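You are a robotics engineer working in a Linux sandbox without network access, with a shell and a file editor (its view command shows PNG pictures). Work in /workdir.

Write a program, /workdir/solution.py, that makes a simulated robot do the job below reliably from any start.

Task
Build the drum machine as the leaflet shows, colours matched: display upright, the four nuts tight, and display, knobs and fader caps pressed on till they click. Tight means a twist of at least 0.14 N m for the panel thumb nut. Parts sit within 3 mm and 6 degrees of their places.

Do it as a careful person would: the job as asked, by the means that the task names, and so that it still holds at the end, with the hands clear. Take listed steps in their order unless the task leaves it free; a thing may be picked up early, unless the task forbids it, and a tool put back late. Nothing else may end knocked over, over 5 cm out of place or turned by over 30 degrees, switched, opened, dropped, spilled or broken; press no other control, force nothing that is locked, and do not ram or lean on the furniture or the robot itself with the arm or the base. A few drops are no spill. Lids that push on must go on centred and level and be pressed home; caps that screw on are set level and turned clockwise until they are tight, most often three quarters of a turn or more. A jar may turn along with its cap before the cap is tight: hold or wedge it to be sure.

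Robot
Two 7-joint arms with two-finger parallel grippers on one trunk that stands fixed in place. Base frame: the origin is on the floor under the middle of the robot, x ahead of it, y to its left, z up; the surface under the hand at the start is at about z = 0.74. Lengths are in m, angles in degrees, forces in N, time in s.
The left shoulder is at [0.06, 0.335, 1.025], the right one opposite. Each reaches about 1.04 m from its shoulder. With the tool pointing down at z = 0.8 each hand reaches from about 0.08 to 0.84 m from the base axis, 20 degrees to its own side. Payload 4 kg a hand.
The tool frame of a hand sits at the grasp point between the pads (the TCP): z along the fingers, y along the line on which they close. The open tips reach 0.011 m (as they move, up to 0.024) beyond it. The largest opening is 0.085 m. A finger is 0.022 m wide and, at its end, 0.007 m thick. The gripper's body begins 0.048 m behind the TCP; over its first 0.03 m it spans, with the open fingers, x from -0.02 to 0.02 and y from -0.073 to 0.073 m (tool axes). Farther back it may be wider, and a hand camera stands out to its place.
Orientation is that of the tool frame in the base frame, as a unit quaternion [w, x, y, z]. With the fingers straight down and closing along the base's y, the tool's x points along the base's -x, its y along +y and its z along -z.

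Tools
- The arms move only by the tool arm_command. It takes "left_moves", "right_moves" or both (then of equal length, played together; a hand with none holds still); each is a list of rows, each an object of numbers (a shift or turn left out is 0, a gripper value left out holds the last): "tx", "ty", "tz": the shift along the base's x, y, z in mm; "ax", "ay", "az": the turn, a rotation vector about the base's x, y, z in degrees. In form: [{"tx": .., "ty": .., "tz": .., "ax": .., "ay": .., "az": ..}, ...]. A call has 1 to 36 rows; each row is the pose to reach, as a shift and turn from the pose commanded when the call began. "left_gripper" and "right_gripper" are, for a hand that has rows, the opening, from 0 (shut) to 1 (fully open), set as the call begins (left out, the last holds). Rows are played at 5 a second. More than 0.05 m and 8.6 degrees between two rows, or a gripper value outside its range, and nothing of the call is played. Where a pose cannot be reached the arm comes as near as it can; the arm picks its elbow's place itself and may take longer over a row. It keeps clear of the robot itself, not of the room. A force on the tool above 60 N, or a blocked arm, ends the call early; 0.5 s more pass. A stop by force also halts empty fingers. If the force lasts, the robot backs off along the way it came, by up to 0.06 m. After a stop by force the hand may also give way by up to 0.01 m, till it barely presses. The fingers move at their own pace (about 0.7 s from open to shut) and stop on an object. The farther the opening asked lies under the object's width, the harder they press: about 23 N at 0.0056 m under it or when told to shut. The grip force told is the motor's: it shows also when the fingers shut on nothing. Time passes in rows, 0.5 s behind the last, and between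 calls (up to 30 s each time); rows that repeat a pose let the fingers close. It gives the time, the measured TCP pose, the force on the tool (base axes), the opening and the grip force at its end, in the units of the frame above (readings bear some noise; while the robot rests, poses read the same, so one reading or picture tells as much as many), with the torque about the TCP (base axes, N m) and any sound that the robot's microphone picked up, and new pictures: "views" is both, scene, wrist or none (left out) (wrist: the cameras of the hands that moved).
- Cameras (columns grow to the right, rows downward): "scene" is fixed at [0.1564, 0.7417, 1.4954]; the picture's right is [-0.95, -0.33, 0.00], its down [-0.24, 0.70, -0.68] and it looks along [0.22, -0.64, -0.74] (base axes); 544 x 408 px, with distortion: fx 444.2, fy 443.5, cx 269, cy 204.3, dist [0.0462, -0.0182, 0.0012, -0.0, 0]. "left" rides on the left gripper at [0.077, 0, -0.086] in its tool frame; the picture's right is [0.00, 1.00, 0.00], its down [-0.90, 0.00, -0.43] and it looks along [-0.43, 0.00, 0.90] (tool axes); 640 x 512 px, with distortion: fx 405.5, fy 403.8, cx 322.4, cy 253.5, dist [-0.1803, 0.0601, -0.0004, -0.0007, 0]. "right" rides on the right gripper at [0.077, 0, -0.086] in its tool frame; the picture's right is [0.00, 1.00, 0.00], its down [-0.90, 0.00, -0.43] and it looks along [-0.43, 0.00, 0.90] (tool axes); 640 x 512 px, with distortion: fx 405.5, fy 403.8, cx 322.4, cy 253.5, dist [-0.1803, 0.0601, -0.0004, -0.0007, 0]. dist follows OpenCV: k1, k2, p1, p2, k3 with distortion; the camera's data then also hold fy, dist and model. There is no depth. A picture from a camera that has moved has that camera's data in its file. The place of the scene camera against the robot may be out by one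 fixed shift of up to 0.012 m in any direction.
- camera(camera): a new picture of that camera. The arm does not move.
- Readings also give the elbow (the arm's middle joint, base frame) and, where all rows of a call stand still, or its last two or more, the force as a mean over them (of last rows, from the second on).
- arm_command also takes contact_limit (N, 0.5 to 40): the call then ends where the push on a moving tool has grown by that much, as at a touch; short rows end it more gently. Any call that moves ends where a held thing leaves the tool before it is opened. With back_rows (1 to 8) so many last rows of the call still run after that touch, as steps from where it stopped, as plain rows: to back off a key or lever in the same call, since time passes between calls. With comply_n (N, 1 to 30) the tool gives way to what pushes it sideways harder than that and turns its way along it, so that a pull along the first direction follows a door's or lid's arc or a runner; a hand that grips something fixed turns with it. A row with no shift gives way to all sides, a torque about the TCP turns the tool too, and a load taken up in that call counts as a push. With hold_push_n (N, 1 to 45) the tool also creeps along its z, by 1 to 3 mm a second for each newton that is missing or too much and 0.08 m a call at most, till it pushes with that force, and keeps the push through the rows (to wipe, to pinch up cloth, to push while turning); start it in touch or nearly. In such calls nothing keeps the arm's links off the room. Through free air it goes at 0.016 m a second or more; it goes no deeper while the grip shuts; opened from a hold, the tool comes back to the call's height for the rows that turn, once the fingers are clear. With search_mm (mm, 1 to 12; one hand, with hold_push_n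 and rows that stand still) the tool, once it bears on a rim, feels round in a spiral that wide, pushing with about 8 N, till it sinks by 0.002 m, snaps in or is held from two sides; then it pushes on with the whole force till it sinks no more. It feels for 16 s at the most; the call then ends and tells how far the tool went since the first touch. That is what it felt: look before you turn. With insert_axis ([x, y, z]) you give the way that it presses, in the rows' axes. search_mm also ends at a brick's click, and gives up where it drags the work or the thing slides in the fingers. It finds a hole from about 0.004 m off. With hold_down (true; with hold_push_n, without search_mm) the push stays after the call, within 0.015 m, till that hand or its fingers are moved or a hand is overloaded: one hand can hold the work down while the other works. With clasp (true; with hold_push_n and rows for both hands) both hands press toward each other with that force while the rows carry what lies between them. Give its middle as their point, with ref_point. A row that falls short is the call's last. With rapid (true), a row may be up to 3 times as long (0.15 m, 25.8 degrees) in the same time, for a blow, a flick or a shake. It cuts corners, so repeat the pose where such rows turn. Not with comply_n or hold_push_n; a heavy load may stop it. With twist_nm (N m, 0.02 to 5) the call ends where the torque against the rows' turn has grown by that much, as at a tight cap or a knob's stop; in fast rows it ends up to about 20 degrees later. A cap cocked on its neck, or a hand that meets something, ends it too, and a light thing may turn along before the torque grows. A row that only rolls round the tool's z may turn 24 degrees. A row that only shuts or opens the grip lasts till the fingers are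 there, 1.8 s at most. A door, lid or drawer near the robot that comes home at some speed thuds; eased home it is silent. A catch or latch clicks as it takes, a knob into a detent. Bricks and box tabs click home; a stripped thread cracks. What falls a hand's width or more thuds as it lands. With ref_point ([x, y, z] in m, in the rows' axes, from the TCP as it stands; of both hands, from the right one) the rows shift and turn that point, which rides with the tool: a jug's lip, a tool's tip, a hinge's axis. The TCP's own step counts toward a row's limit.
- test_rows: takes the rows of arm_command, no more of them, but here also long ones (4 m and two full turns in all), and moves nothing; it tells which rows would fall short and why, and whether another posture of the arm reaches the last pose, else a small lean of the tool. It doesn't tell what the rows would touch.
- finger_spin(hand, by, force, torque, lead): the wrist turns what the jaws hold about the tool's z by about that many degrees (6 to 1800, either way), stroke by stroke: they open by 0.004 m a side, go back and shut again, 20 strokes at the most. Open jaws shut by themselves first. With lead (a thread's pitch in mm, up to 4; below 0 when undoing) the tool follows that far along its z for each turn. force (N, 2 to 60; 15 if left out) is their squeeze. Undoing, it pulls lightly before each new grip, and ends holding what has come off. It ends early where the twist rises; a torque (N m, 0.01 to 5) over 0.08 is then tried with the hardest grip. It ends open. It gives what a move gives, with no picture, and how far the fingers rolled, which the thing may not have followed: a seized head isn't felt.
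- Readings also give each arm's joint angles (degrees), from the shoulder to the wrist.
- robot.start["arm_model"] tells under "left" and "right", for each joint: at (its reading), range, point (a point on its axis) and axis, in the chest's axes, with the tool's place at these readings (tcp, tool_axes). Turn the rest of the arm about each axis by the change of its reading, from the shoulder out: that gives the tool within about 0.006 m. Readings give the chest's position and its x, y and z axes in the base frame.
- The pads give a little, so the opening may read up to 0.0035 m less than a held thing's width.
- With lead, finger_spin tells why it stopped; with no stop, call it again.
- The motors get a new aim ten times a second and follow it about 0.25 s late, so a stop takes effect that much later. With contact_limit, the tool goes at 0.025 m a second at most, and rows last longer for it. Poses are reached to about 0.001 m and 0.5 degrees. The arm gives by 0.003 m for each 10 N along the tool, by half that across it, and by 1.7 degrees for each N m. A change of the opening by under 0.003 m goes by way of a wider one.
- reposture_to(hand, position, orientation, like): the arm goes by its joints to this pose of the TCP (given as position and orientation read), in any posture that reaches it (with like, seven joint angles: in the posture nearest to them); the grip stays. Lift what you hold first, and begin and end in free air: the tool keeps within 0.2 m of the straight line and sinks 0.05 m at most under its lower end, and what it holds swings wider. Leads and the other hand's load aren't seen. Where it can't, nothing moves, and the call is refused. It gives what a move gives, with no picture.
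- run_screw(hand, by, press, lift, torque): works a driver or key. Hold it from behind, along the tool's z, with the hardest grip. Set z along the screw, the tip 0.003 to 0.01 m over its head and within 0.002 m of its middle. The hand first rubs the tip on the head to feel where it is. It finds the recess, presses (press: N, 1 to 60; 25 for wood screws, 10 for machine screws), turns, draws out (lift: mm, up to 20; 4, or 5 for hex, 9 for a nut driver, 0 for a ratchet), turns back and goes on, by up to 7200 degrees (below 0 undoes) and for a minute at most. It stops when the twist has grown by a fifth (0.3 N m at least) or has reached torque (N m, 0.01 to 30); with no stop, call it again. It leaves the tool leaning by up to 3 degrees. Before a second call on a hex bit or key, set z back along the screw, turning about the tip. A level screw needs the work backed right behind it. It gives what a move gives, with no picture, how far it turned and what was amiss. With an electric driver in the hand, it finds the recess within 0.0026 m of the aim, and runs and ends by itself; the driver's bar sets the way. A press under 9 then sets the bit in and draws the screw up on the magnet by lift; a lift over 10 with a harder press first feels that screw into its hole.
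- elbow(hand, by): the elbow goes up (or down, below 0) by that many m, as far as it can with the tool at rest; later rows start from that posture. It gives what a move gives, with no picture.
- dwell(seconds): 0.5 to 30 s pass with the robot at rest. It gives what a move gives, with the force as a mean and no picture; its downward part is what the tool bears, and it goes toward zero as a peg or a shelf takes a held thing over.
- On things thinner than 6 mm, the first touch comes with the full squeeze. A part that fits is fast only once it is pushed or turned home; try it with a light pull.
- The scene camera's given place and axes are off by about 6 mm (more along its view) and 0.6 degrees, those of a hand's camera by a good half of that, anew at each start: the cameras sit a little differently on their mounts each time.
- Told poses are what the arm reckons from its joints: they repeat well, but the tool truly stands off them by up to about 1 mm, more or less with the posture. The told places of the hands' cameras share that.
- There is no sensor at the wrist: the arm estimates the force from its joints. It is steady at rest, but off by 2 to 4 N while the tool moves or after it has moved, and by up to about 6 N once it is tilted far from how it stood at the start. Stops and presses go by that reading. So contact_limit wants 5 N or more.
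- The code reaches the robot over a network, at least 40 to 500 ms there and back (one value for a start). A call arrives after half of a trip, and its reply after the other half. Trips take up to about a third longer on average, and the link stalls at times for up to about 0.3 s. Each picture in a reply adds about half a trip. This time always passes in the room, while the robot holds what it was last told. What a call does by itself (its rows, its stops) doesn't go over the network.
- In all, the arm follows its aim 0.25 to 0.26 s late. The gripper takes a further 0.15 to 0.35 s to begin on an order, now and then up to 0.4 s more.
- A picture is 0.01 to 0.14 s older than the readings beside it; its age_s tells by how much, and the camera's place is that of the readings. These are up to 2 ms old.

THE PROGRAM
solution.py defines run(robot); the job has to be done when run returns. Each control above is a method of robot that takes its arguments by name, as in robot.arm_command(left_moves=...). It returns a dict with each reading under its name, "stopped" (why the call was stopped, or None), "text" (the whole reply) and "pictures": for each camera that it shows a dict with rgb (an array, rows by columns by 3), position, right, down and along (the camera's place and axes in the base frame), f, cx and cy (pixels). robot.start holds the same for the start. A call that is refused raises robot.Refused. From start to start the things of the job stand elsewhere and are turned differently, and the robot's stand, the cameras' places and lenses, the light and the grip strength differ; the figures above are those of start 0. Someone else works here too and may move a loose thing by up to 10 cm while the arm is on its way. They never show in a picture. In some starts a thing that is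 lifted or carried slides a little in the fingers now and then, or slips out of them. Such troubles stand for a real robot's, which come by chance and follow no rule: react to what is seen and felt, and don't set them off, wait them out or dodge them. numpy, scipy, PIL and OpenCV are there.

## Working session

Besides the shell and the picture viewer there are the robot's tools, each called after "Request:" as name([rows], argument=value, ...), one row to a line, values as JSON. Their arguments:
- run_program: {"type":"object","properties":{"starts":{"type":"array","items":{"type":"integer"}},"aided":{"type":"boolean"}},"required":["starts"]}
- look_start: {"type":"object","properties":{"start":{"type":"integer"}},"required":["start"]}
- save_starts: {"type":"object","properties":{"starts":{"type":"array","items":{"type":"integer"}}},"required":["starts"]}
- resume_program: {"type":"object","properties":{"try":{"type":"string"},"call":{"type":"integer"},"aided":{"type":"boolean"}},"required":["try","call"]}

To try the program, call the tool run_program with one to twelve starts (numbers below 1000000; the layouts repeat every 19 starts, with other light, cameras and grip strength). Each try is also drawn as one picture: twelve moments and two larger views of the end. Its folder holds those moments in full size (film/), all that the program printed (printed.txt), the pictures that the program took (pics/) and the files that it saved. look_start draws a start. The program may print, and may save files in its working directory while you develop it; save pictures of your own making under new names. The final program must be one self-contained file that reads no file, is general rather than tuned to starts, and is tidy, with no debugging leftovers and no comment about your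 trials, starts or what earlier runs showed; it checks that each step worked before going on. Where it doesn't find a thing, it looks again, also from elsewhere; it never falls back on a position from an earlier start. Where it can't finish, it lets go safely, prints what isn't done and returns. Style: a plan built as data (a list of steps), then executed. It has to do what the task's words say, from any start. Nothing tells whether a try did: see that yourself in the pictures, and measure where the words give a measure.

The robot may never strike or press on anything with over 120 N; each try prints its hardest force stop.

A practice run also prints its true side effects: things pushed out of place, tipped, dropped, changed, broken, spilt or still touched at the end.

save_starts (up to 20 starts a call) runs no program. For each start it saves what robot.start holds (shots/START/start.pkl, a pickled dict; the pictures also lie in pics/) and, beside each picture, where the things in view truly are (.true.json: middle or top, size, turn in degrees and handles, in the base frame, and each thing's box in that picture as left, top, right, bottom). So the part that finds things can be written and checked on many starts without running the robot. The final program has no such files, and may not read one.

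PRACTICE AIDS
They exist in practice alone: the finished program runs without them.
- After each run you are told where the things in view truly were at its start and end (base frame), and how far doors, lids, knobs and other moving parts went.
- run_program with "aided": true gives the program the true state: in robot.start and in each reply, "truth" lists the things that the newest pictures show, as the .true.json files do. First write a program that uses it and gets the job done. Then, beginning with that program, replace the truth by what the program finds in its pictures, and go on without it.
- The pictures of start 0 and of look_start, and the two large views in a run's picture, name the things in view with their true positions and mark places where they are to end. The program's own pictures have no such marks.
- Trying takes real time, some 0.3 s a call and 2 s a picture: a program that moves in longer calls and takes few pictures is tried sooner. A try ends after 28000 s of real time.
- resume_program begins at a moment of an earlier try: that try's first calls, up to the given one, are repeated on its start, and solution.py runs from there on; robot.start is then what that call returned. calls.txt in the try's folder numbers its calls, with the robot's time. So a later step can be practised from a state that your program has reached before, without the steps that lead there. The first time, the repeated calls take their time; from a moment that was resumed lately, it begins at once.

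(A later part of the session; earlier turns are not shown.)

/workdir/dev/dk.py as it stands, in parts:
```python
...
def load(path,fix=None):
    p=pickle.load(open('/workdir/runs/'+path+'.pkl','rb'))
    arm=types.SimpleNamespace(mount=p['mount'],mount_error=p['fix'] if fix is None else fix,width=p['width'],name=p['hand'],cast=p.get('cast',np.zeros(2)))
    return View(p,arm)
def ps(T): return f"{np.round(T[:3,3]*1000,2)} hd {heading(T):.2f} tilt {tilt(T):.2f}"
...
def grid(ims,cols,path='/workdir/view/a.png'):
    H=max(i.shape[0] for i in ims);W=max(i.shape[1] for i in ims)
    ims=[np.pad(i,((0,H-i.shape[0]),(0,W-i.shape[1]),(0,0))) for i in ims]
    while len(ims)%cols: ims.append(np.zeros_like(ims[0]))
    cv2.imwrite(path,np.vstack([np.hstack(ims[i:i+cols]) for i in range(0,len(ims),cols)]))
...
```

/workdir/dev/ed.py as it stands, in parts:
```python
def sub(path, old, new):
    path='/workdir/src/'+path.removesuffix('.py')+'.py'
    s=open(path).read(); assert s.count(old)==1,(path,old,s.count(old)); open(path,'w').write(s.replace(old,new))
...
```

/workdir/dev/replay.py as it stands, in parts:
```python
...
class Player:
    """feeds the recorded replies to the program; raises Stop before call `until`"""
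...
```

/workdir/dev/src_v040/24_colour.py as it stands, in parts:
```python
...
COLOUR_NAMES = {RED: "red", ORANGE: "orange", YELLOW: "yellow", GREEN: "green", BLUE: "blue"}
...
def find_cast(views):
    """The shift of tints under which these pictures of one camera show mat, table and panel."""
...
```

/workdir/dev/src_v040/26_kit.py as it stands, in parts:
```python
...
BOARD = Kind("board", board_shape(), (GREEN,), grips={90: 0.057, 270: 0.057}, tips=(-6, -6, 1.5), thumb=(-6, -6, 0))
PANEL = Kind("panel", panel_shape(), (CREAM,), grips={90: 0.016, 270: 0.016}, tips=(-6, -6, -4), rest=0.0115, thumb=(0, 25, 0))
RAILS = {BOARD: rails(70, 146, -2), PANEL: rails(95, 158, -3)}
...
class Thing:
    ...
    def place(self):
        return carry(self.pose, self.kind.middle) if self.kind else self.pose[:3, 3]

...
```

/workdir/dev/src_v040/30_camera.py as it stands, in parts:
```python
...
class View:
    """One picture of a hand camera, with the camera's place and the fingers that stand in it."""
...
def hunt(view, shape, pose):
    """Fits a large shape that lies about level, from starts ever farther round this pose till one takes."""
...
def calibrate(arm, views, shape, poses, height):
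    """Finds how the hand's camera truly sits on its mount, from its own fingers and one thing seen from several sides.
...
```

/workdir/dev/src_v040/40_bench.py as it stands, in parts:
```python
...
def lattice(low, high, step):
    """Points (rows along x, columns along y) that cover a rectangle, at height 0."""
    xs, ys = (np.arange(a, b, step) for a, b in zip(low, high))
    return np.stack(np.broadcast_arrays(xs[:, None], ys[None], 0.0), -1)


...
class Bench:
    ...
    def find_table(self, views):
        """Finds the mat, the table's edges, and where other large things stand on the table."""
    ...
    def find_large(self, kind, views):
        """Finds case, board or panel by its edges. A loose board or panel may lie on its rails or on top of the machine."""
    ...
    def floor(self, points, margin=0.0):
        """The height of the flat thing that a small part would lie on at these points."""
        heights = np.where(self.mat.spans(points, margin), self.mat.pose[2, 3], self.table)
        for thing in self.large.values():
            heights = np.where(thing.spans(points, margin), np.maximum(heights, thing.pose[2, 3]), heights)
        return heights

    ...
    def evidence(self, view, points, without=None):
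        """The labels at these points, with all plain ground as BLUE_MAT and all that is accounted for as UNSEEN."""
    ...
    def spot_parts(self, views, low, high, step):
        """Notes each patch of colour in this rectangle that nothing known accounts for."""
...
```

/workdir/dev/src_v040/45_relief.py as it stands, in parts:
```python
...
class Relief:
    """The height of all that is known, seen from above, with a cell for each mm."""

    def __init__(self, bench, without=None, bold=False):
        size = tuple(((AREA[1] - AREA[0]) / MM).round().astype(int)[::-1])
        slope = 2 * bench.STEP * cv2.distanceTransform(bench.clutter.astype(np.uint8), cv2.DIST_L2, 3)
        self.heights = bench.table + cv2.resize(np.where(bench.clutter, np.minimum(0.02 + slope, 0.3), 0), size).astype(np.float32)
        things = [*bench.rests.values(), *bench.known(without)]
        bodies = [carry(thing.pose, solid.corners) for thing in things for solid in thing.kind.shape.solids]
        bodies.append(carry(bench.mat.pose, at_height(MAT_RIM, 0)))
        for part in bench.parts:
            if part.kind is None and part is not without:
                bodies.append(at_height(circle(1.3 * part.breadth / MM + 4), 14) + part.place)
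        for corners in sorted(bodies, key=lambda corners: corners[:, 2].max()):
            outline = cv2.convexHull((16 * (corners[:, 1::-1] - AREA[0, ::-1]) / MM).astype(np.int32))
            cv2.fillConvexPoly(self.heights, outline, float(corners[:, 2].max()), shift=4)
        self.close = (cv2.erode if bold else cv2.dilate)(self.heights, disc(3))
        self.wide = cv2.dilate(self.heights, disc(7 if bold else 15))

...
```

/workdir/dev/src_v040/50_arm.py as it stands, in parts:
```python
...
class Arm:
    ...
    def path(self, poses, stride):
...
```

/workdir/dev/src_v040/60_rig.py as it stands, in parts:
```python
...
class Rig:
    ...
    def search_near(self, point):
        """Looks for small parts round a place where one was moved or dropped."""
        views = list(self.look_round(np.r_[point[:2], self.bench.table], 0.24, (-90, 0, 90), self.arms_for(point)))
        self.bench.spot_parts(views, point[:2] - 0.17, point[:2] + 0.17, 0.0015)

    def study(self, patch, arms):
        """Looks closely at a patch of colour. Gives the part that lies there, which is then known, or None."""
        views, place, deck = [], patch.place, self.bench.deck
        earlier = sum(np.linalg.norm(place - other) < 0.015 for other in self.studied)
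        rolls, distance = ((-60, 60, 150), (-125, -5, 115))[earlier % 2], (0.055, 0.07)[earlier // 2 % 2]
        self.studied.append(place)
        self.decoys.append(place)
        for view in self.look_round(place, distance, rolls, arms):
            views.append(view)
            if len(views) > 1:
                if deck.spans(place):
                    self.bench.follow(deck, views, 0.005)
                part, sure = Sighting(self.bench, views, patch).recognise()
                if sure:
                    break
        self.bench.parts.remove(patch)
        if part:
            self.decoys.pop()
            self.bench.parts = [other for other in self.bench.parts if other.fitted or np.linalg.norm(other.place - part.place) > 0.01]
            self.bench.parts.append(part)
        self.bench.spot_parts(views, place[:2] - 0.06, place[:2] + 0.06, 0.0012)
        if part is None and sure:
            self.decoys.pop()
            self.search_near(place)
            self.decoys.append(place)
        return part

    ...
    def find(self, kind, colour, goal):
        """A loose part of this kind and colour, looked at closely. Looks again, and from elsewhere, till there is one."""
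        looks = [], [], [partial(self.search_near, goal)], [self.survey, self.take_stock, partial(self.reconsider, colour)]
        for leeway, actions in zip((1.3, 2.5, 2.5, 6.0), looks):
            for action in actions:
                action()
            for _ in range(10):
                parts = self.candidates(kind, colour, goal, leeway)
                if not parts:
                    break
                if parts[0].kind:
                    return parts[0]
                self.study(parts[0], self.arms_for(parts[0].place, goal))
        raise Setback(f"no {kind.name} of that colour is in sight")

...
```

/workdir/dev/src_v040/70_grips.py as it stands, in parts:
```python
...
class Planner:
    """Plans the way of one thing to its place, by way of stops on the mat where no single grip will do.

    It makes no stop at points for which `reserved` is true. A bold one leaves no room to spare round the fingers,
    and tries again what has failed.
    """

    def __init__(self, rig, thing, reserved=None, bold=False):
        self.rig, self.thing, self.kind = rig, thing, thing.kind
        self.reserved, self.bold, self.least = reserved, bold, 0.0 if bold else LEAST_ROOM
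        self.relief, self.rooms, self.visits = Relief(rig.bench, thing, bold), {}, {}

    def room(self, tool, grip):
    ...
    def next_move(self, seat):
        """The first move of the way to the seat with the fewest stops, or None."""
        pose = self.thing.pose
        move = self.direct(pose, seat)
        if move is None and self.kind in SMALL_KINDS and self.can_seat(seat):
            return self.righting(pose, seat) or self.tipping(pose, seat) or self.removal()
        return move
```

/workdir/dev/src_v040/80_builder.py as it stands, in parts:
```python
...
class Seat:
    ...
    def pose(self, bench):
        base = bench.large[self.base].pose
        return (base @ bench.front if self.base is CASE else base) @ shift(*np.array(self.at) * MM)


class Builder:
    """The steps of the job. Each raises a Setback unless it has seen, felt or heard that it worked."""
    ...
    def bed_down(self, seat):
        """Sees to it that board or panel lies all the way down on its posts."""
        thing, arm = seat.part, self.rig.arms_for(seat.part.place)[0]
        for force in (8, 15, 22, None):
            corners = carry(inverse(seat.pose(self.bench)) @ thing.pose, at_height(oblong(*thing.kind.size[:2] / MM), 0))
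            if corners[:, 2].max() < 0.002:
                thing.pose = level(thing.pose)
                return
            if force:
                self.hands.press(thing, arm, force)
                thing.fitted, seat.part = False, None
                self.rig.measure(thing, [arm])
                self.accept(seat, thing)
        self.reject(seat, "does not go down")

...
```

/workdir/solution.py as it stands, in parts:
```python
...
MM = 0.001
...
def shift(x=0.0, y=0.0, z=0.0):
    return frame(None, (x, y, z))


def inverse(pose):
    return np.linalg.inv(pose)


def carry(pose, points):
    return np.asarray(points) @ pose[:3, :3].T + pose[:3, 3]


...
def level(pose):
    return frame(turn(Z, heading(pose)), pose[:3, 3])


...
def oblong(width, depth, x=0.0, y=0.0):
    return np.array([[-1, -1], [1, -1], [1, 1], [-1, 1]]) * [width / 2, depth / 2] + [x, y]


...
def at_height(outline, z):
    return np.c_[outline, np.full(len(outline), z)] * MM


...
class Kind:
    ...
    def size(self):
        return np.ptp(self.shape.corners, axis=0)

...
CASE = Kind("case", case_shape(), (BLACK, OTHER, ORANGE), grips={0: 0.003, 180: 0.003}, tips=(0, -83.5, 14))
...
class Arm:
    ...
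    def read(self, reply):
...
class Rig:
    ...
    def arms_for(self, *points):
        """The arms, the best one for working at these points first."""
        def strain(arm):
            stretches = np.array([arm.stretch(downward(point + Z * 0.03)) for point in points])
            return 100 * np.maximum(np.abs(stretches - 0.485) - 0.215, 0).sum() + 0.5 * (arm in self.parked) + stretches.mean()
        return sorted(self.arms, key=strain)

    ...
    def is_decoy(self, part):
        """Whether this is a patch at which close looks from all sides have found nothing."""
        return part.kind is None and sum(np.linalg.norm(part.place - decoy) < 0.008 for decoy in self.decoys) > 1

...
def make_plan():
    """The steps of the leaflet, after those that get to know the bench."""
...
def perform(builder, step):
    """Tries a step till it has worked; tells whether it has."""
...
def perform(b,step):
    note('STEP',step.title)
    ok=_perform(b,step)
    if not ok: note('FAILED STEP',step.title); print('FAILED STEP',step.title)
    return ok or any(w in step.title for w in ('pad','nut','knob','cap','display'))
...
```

```bash
cd /workdir/dev; python3 - <<'EOF'
from ed import *
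sub('80_builder.py','''        """Sees to it that board or panel lies all the way down on its posts."""
        thing, arm = seat.part, self.rig.arms_for(seat.part.place)[0]
        for force in (8, 15, 22, None):
            corners = carry(inverse(seat.pose(self.bench)) @ thing.pose, at_height(oblong(*thing.kind.size[:2] / MM), 0))
            if corners[:, 2].max() < 0.002:
                thing.pose = level(thing.pose)
                return
''','''        """Sees to it that board or panel lies all the way down on its posts. Its height then tells that of the case."""
        thing, case, arm = seat.part, self.bench.large[CASE], self.rig.arms_for(seat.part.place)[0]
        for force in (8, 15, 22, None):
            heights = carry(inverse(seat.pose(self.bench)) @ thing.pose, at_height(oblong(*thing.kind.size[:2] / MM), 0))[:, 2]
            if heights.max() < 0.0026:
                thing.pose, case.pose = level(thing.pose), shift(z=heights.mean()) @ case.pose
                return
''')
sub('45_relief.py','def __init__(self, bench, without=None, bold=False):','def __init__(self, bench, without=None, bold=False, decoys=()):')
sub('45_relief.py','if part.kind is None and part is not without:','if part.kind is None and part is not without and part not in decoys:')
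sub('70_grips.py','''A bold one leaves no room to spare round the fingers,
    and tries again what has failed.''','''A bold one leaves no room to spare round the fingers,
    takes no heed of patches at which nothing was found, and tries again what has failed.''')
sub('70_grips.py','''        self.relief, self.rooms, self.visits = Relief(rig.bench, thing, bold), {}, {}
''','''        decoys = [part for part in rig.bench.parts if bold and rig.is_decoy(part)]
        self.relief, self.rooms, self.visits = Relief(rig.bench, thing, bold, decoys), {}, {}
''')
EOF
cd /workdir; dev/build.sh; diff dev/final_candidate_3.py solution.py
cat > dev/t123b.py <<'EOF'
from replay import *
for name in ('/workdir/dev/final_candidate_3.py','/workdir/solution.py'):
    m=types.ModuleType('sol'); sys.modules['sol']=m; exec(compile(open(name).read(),'sol','exec'),m.__dict__)
    p=Player('043_start123',9999); b=m.Builder(p)
    for st in m.make_plan():
        if 'panel' in st.title: break
        assert m.perform(b,st)
    panel=b.bench.large[m.PANEL]; seat=b.bench.large[m.CASE].pose@b.bench.front@m.shift(z=.029)
    print(name,p.n,[t.pose[2,3].round(4) for t in b.bench.large.values()],[m.Planner(b.rig,panel,bold=x).next_move(seat) is not None for x in (False,True)],flush=True)
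EOF
cd dev; (time python3 t123b.py) > ../view/t123b.txt 2>&1 &
cd /workdir/dev; ls ../runs/041_start128/pics/*.png | xargs -n1 basename | tail -75 | tr '\n' ' '; nproc
```

```text
1111c1111
<     def __init__(self, bench, without=None, bold=False):
---
>     def __init__(self, bench, without=None, bold=False, decoys=()):
1119c1119
<             if part.kind is None and part is not without:
---
>             if part.kind is None and part is not without and part not in decoys:
1757c1757
<     and tries again what has failed.
---
>     takes no heed of patches at which nothing was found, and tries again what has failed.
1763c1763,1764
<         self.relief, self.rooms, self.visits = Relief(rig.bench, thing, bold), {}, {}
---
>         decoys = [part for part in rig.bench.parts if bold and rig.is_decoy(part)]
>         self.relief, self.rooms, self.visits = Relief(rig.bench, thing, bold, decoys), {}, {}
2233,2234c2234,2235
<         """Sees to it that board or panel lies all the way down on its posts."""
<         thing, arm = seat.part, self.rig.arms_for(seat.part.place)[0]
---
>         """Sees to it that board or panel lies all the way down on its posts. Its height then tells that of the case."""
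>         thing, case, arm = seat.part, self.bench.large[CASE], self.rig.arms_for(seat.part.place)[0]
2236,2238c2237,2239
<             corners = carry(inverse(seat.pose(self.bench)) @ thing.pose, at_height(oblong(*thing.kind.size[:2] / MM), 0))
<             if corners[:, 2].max() < 0.002:
<                 thing.pose = level(thing.pose)
---
>             heights = carry(inverse(seat.pose(self.bench)) @ thing.pose, at_height(oblong(*thing.kind.size[:2] / MM), 0))[:, 2]
>             if heights.max() < 0.0026:
>                 thing.pose, case.pose = level(thing.pose), shift(z=heights.mean()) @ case.pose
372_left.png 377_right.png 384_right.png 385_right.png 386_right.png 387_right.png 391_right.png 396_right.png 397_right.png 438_right.png 440_left.png 441_left.png 442_left.png 446_left.png 449_left.png 450_left.png 454_left.png 457_left.png 458_left.png 459_left.png 460_left.png 465_left.png 469_left.png 470_left.png 471_left.png 472_left.png 479_left.png 480_left.png 481_left.png 482_left.png 486_left.png 490_left.png 491_left.png 492_left.png 493_left.png 497_left.png 501_left.png 502_left.png 503_left.png 504_left.png 508_left.png 512_left.png 513_left.png 514_left.png 516_left.png 517_left.png 518_left.png 519_left.png 520_left.png 523_right.png 524_right.png 525_right.png 526_right.png 527_right.png 528_right.png 529_right.png 530_right.png 531_right.png 532_right.png 533_right.png 534_right.png 535_right.png 536_right.png 538_right.png 539_right.png 540_right.png 543_left.png 544_left.png 545_left.png 546_left.png 547_left.png 548_left.png 549_left.png 553_left.png 557_left.png 2
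```

```bash
cd /workdir/dev; python3 - <<'EOF'
import glob,cv2,numpy as np,os
fs=[f for f in sorted(glob.glob('/workdir/runs/041_start128/pics/*.png')) if 512<=int(os.path.basename(f)[:3])<=557]
ims=[]
for f in fs:
    im=cv2.resize(cv2.imread(f),(320,256)); cv2.putText(im,os.path.basename(f)[:-4],(5,18),0,.6,(255,0,255),2); ims.append(im)
while len(ims)%6: ims.append(np.zeros_like(ims[0]))
cv2.imwrite('/workdir/view/a.png',np.vstack([np.hstack(ims[i:i+6]) for i in range(0,len(ims),6)]))
EOF
```

```text
(no output)
```

View /workdir/view/a.png

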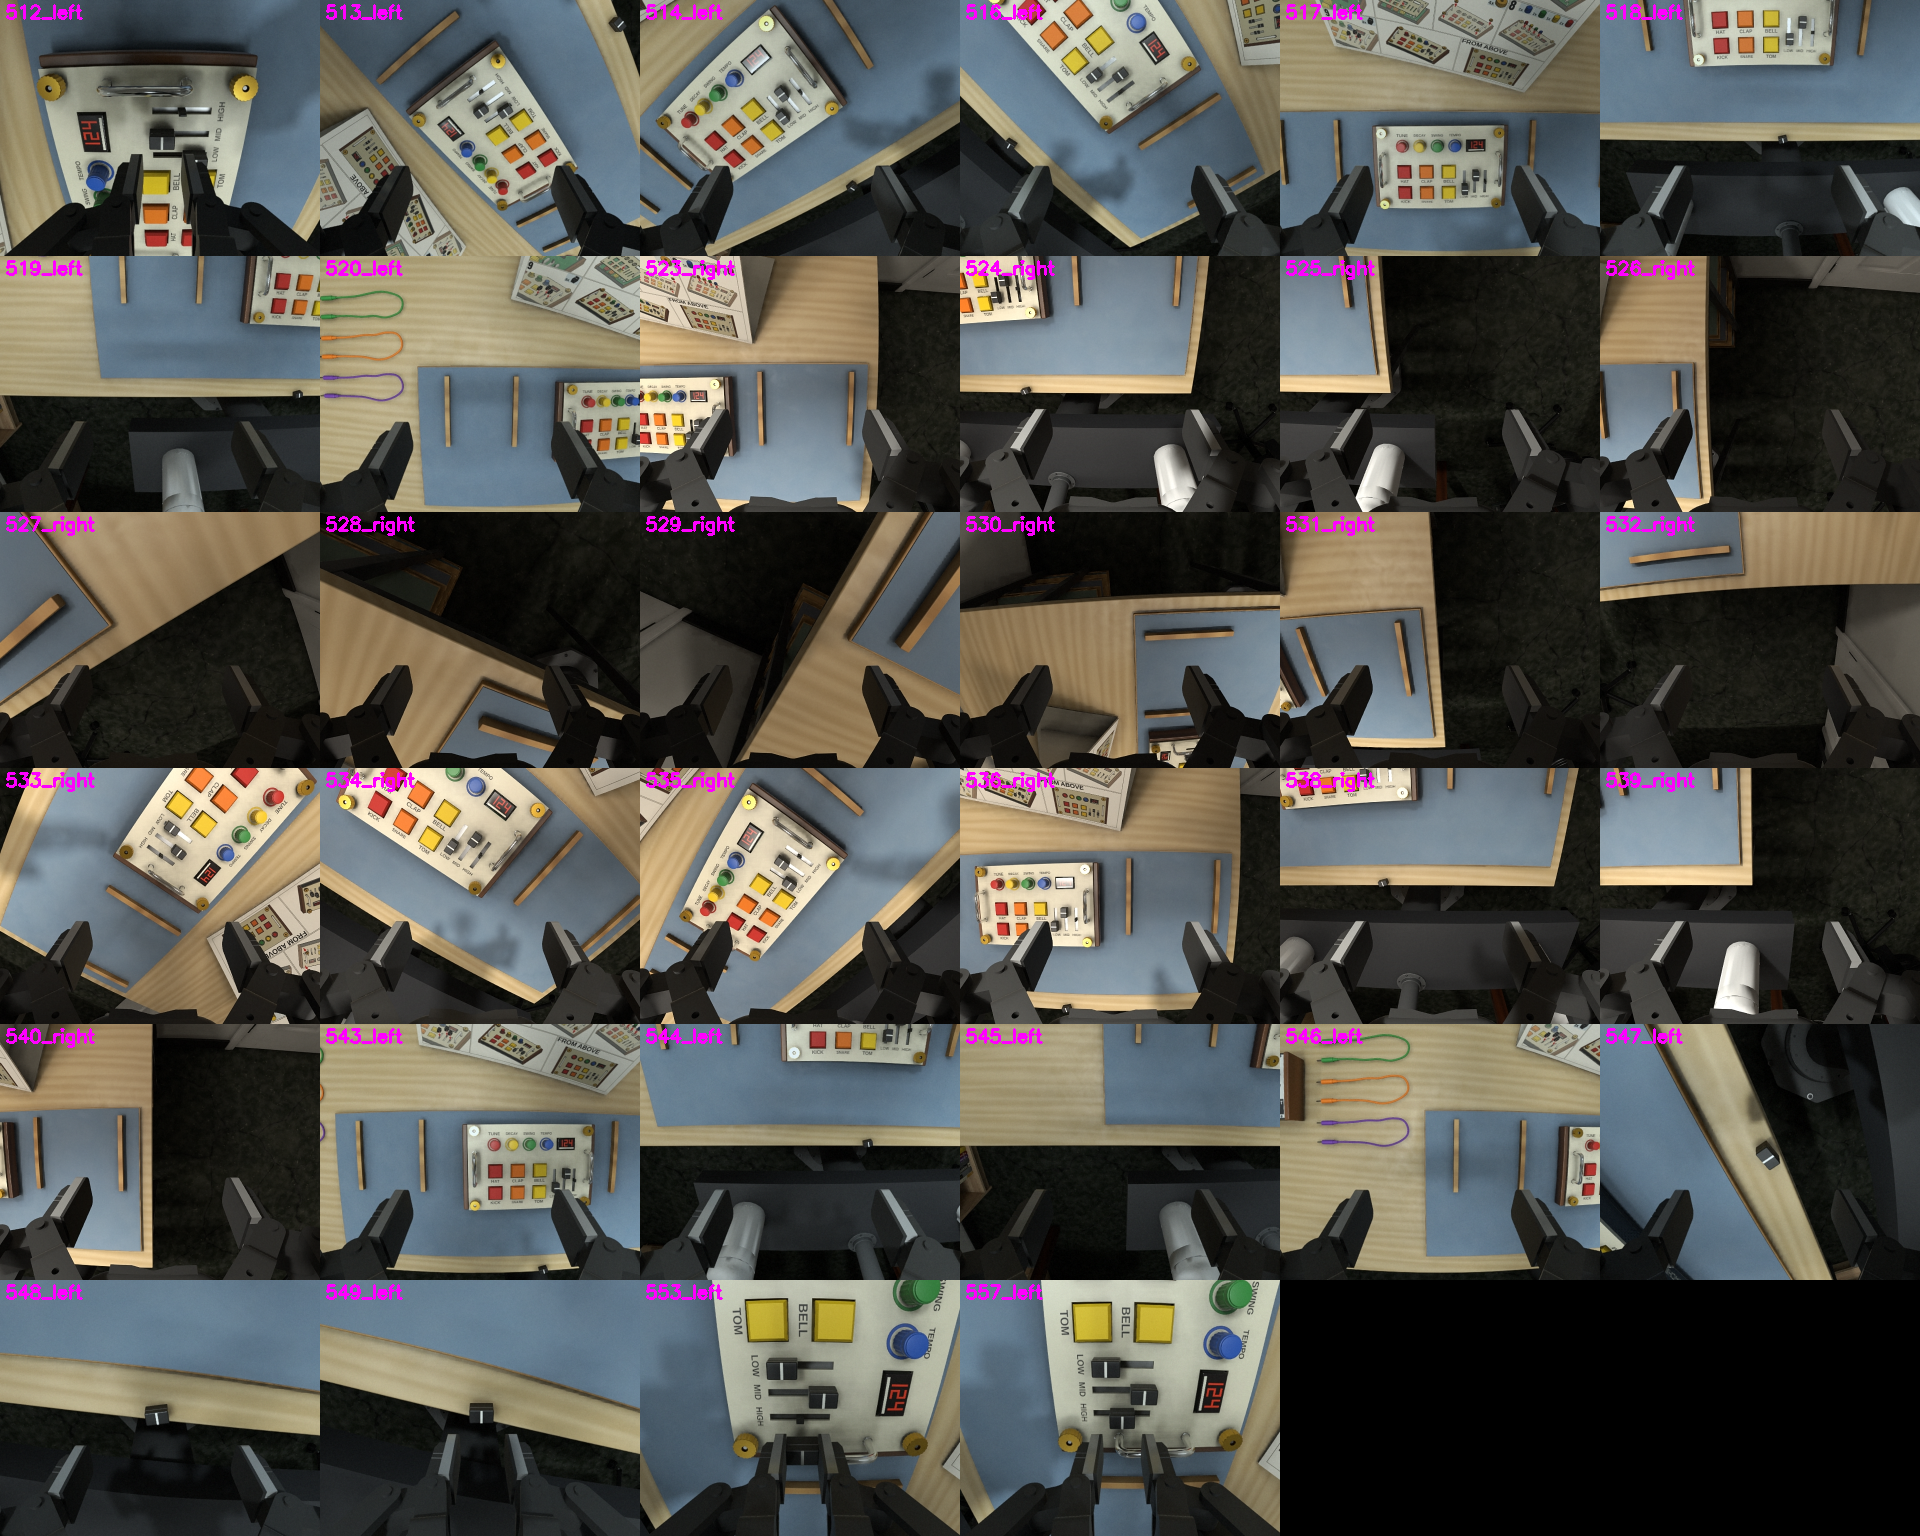

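```bash
cd /workdir/dev; cat ../view/t123b.txt; sed -n 1,60p ../src/30_camera.py; sed -n 1,30p dk.py | cut -c1-200; ls ../runs/041_start128/pics/*.png | xargs -n1 basename | head -24 | tr '\n' ' '
```

```text
# ---------------------------------------------------------------- pictures and model fitting

class View:
    """One picture of a hand camera, with the camera's place and the fingers that stand in it."""

    def __init__(self, picture, arm):
        self.arm, self.rgb = arm, picture["rgb"]
        self.lens = np.array([[picture["f"], 0, picture["cx"]], [0, picture["fy"], picture["cy"]], [0, 0, 1]])
        self.dist = np.array(picture["dist"], float)
        self.told = camera_frame(picture)
        self.fingers = finger_shape(arm.width)
        self.tone = cv2.GaussianBlur(16 * np.sqrt(self.rgb.astype(np.float32) + 4), (0, 0), 0.6)

    @property
    def tool(self):
        return self.told @ inverse(self.arm.mount)

    @property
    def pose(self):
        return self.told @ self.arm.mount_error

    @property
    def eye(self):
        return self.pose[:3, 3]

    @cached_property
    def clear(self):
        """The pixels that the gripper leaves free."""
        mask = np.ones(self.rgb.shape[:2], np.uint8)
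        for solid in self.fingers.solids:
            ends = carry(inverse(self.pose) @ self.tool, solid.corners)
            points = (ends[:, None, None] + (ends[None] - ends[:, None])[:, :, None] * np.linspace(0, 1, 9)[:, None]).reshape(-1, 3)
            points = points[np.linalg.norm(points[:, :2], axis=1) < 1.5 * points[:, 2]]
            cv2.fillConvexPoly(mask, cv2.convexHull(self.pixels(points).round().astype(np.int32)), 0)
        return cv2.erode(mask, np.ones((9, 9), np.uint8)) > 0

    @cached_property
    def balanced(self):
        return balance(self.rgb, self.clear, self.arm.cast)

    @cached_property
    def labels(self):
        return label_colours(*self.balanced) * (self.clear & (self.rgb.min(2) < GLARE))

    def refresh(self):
        """Drops what was worked out before the camera was calibrated."""
        for name in ("clear", "balanced", "labels"):
            vars(self).pop(name, None)

    def pixels(self, points):
        """Pixels of points that are given in the camera's frame."""
        x, y = np.moveaxis(points[..., :2] / np.maximum(points[..., 2:], 1e-3), -1, 0)
        k1, k2, p1, p2, k3 = self.dist
        r = x * x + y * y
        gain = 1 + r * (k1 + r * (k2 + r * k3))
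        bent = np.stack([x * gain + 2 * p1 * x * y + p2 * (r + 2 * x * x), y * gain + p1 * (r + 2 * y * y) + 2 * p2 * x * y], -1)
        return bent * self.lens.diagonal()[:2] + self.lens[:2, 2]

import glob,pickle,types,sys
for _f in sorted(glob.glob('/workdir/src/[0-8]*.py')): exec(open(_f).read())
def load(path,fix=None):
    p=pickle.load(open('/workdir/runs/'+path+'.pkl','rb'))
    arm=types.SimpleNamespace(mount=p['mount'],mount_error=p['fix'] if fix is None else fix,width=p['width'],name=p['hand'],cast=p.get('cast',np.zeros(2)))
    return View(p,arm)
def ps(T): return f"{np.round(T[:3,3]*1000,2)} hd {heading(T):.2f} tilt {tilt(T):.2f}"
def draw(v,items,sc=2,box=None,gamma=1):
    im=cv2.resize((255*(v.rgb[:,:,::-1]/255.)**gamma).astype(np.uint8),None,fx=sc,fy=sc,interpolation=cv2.INTER_CUBIC)
    for shape,pose in items:
        idx,_=shape.visible(carry(inverse(pose),v.eye)); P=carry(pose,shape.points[idx])
        if not len(P): continue
        for u in v.project(P[v.shows(P)]):
            cv2.circle(im,(int(round((u[0]+.5)*sc-.5)),int(round((u[1]+.5)*sc-.5))),0 if sc<4 else 1,(255,0,255),-1)
    if box is not None:
        im=cv2.copyMakeBorder(im,200*sc,200*sc,200*sc,200*sc,0); im=im[(box[1]+200)*sc:(box[3]+200)*sc,(box[0]+200)*sc:(box[2]+200)*sc]
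    return im
def around(v,p,r): u=np.clip(v.project(np.array(p)),0,[640,512]).astype(int); return (u[0]-r,u[1]-r,u[0]+r,u[1]+r)
def grid(ims,cols,path='/workdir/view/a.png'):
    H=max(i.shape[0] for i in ims);W=max(i.shape[1] for i in ims)
    ims=[np.pad(i,((0,H-i.shape[0]),(0,W-i.shape[1]),(0,0))) for i in ims]
    while len(ims)%cols: ims.append(np.zeros_like(ims[0]))
    cv2.imwrite(path,np.vstack([np.hstack(ims[i:i+cols]) for i in range(0,len(ims),cols)]))
def fitdims(views,build,P,T,freepose=(),reaches=(3,2,1.5,1.5,1.2),cover=()):
    P=dict(P); keys=list(P)
    for reach in reaches:
        sh=build(**P); obs=[v.edges(sh,T,reach,cover) for v in views]; w=np.concatenate([o.weight for o in obs])
        from scipy.spatial import cKDTree
        idx=[cKDTree(sh.points).query(o.points)[1] if len(o.points) else np.zeros(0,int) for o in obs]
        def res(x):
000_left.png 000_right.png 000_scene.png 004_left.png 006_left.png 007_left.png 009_left.png 012_right.png 013_right.png 015_right.png 016_right.png 018_right.png 020_right.png 021_right.png 023_right.png 024_right.png 028_left.png 029_left.png 031_left.png 032_left.png 034_left.png 035_left.png 037_left.png 038_left.png xargs: basename: terminated by signal 13
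```

Request:
save_starts(starts=[128])

```text
shots/128: start.pkl, pics/000_scene.true.json, pics/000_right.true.json, pics/000_left.true.json
```

```bash
cd /workdir/dev; cat > t128.py <<'EOF'
import os,json
os.environ['OMP_NUM_THREADS']=os.environ['OPENBLAS_NUM_THREADS']='1'
from dk import *
R='/workdir/runs/041_start128/pics/'
st=pickle.load(open('/workdir/shots/128/start.pkl','rb'))
b=Builder(types.SimpleNamespace(start=st)); rig,be=b.rig,b.bench
A={a.name:a for a in rig.arms}
def V(n):
    f=glob.glob(R+f'{n:03d}_*.png')[0]; h=f.split('_')[-1][:-4]
    return View(dict(json.load(open(f[:-3]+'json')),rgb=cv2.imread(f)[:,:,::-1].copy()),A[h])
S=[[4,6,7,9,12,13,15,16],[517,518,519,520,523,524,525,526],[543,544,545,546,536,538,539,540]]
def survey(ns):
    vs=[V(n) for n in ns]
    for h,a in A.items(): a.cast=find_cast([v for v in vs if v.arm is a])
    return vs
if os.path.exists('cal128.pkl'):
    for h,e in pickle.load(open('cal128.pkl','rb')).items(): A[h].mount_error=e
else:
    vs=survey(S[0]); be.find_table(vs)
    for k in (BOARD,PANEL): be.find_large(k,vs)
    for h,k,ns in (('right',PANEL,[18,20,21,23,24]),('left',BOARD,[28,29,31,32,34])):
        views=[V(n) for n in ns]; fits=[hunt(v,k.shape,be.large[k].pose) for v in views]
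        calibrate(A[h],views,k.shape,[p for p,_ in fits],be.mat.pose[2,3]-RAILS[k].shape.corners[:,2].min())
    pickle.dump({h:a.mount_error for h,a in A.items()},open('cal128.pkl','wb'))
be.large={}; ims=[]
for ns in S:
    vs=survey(ns); be.parts=[]; be.find_table(vs)
    be.spot_parts(vs,np.array([.2,-.1]),np.array([.36,.2]),.002)
    print(be.ends.round(3).tolist(),ps(be.mat.pose),[(np.round(p.place*1e3).tolist(),round(p.breadth*1e3,1),p.colour) for p in be.parts])
    pts=lattice([.24,-.06],[.32,.14],.002); pts[...,2]=be.floor(pts)+.009
    ev=[be.evidence(v,pts) for v in vs]; pal=np.array([[255,0,255],[128,128,128],[200,150,100],[100,160,200],[220,220,220],[0,0,0],[0,0,255],[0,128,255],[0,255,255],[0,255,0],[255,0,0]],np.uint8)
    ims+=[cv2.resize(np.pad(pal[e],((1,1),(1,1),(0,0))),None,fx=4,fy=4,interpolation=0) for e in ev]
grid(ims,4)
EOF
time python3 t128.py; cat ../view/t123b.txt
```

```text
[[-1.423, -0.212], [0.456, 1.164]] [481.12  88.33 748.7 ] hd -90.10 tilt 0.00 [([289.0, -68.0, 749.0], np.float64(16.5), 5), ([279.0, 40.0, 749.0], np.float64(11.8), 5), ([321.0, 6.0, 755.0], np.float64(20.7), 6), ([317.0, 78.0, 753.0], np.float64(36.6), 8), ([304.0, 145.0, 749.0], np.float64(17.1), 10)]
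[[-1.423, -0.212], [0.459, 1.164]] [482.04  87.78 748.7 ] hd -90.11 tilt 0.00 []
[[-1.423, -0.212], [0.453, 1.164]] [481.65  87.94 748.7 ] hd -90.08 tilt 0.00 []
/workdir/dev/final_candidate_3.py 145 [np.float64(0.7625), np.float64(0.7637), np.float64(0.7472)] [False, False]
/workdir/solution.py 145 [np.float64(0.7625), np.float64(0.7637), np.float64(0.7485)] [True, True]

real	1m26.788s
user	1m26.134s
sys	0m0.639s
real	0m8.941s
user	0m8.431s
sys	0m0.351s
```

View /workdir/view/a.png

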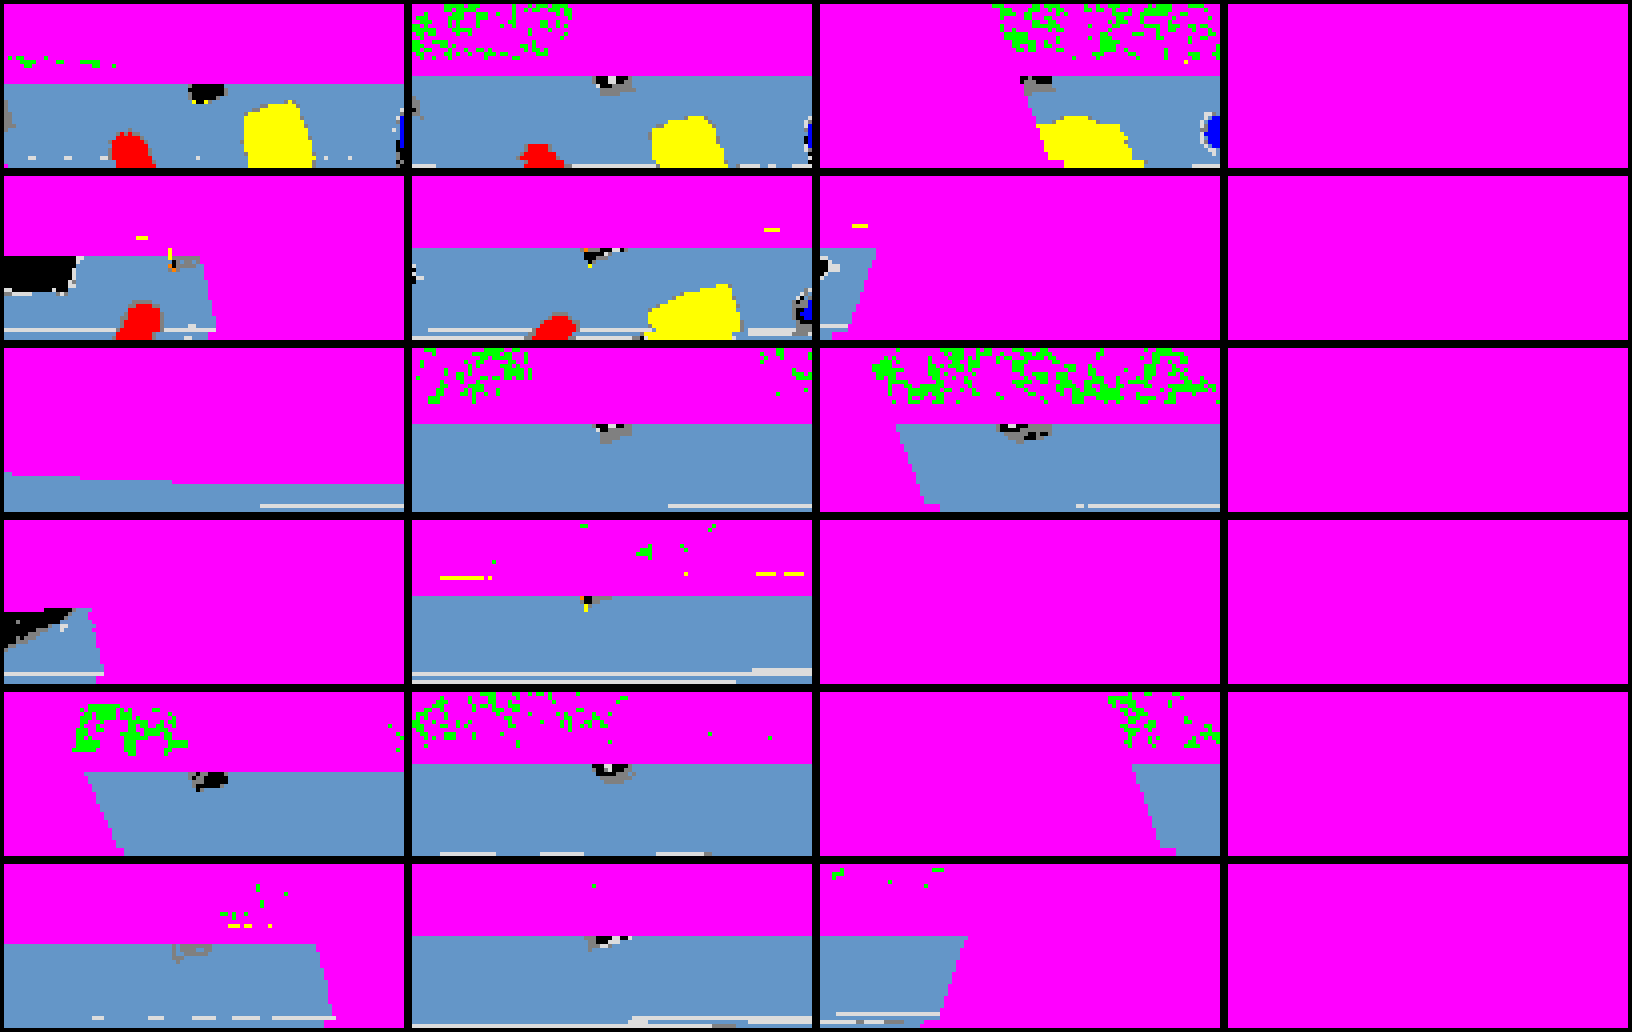

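```bash
cd /workdir/dev; python3 - <<'EOF'
from ed import *
sub('60_rig.py','''    def study(self, patch, arms):''','''    def search_edge(self):
        """Looks from the sides at the table's near edge, where a dark part hardly shows against the floor behind it."""
        for along in (0, -0.28, 0.28):
            self.search_near(carry(self.bench.mat.pose, (along, -0.19, 0)))

    def study(self, patch, arms):''')
sub('60_rig.py','''        looks = [], [], [partial(self.search_near, goal)], [self.survey, self.take_stock, partial(self.reconsider, colour)]
        for leeway, actions in zip((1.3, 2.5, 2.5, 6.0), looks):
''','''        anew = [self.survey, self.take_stock, partial(self.reconsider, colour)]
        for leeway, actions in ((1.3, []), (2.5, []), (2.5, [partial(self.search_near, goal)]), (6, anew), (6, [self.search_edge])):
''')
EOF
cat > edgetest.py <<'EOF'

_perf2=perform
def perform(b,step):
    if 'ready' in step.title:
        say=lambda:' '.join(f"{COLOUR_NAMES.get(p.colour,'k')[0]}{p.breadth*1e3:.0f}@{p.place[0]*1e3:.0f},{p.place[1]*1e3:.0f}" for p in sorted(b.bench.parts,key=lambda p:p.place[1]))
        print('survey',say()); b.bench.parts=[]
        try: b.rig.search_edge()
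        except Setback as e: print('SETBACK',e)
        print('edge  ',say())
        return False
    return _perf2(b,step)
EOF
cd /workdir; dev/build.sh dev/trace.py dev/edgetest.py; awk 'length>136' src/*.py
```

```text
(no output)
```

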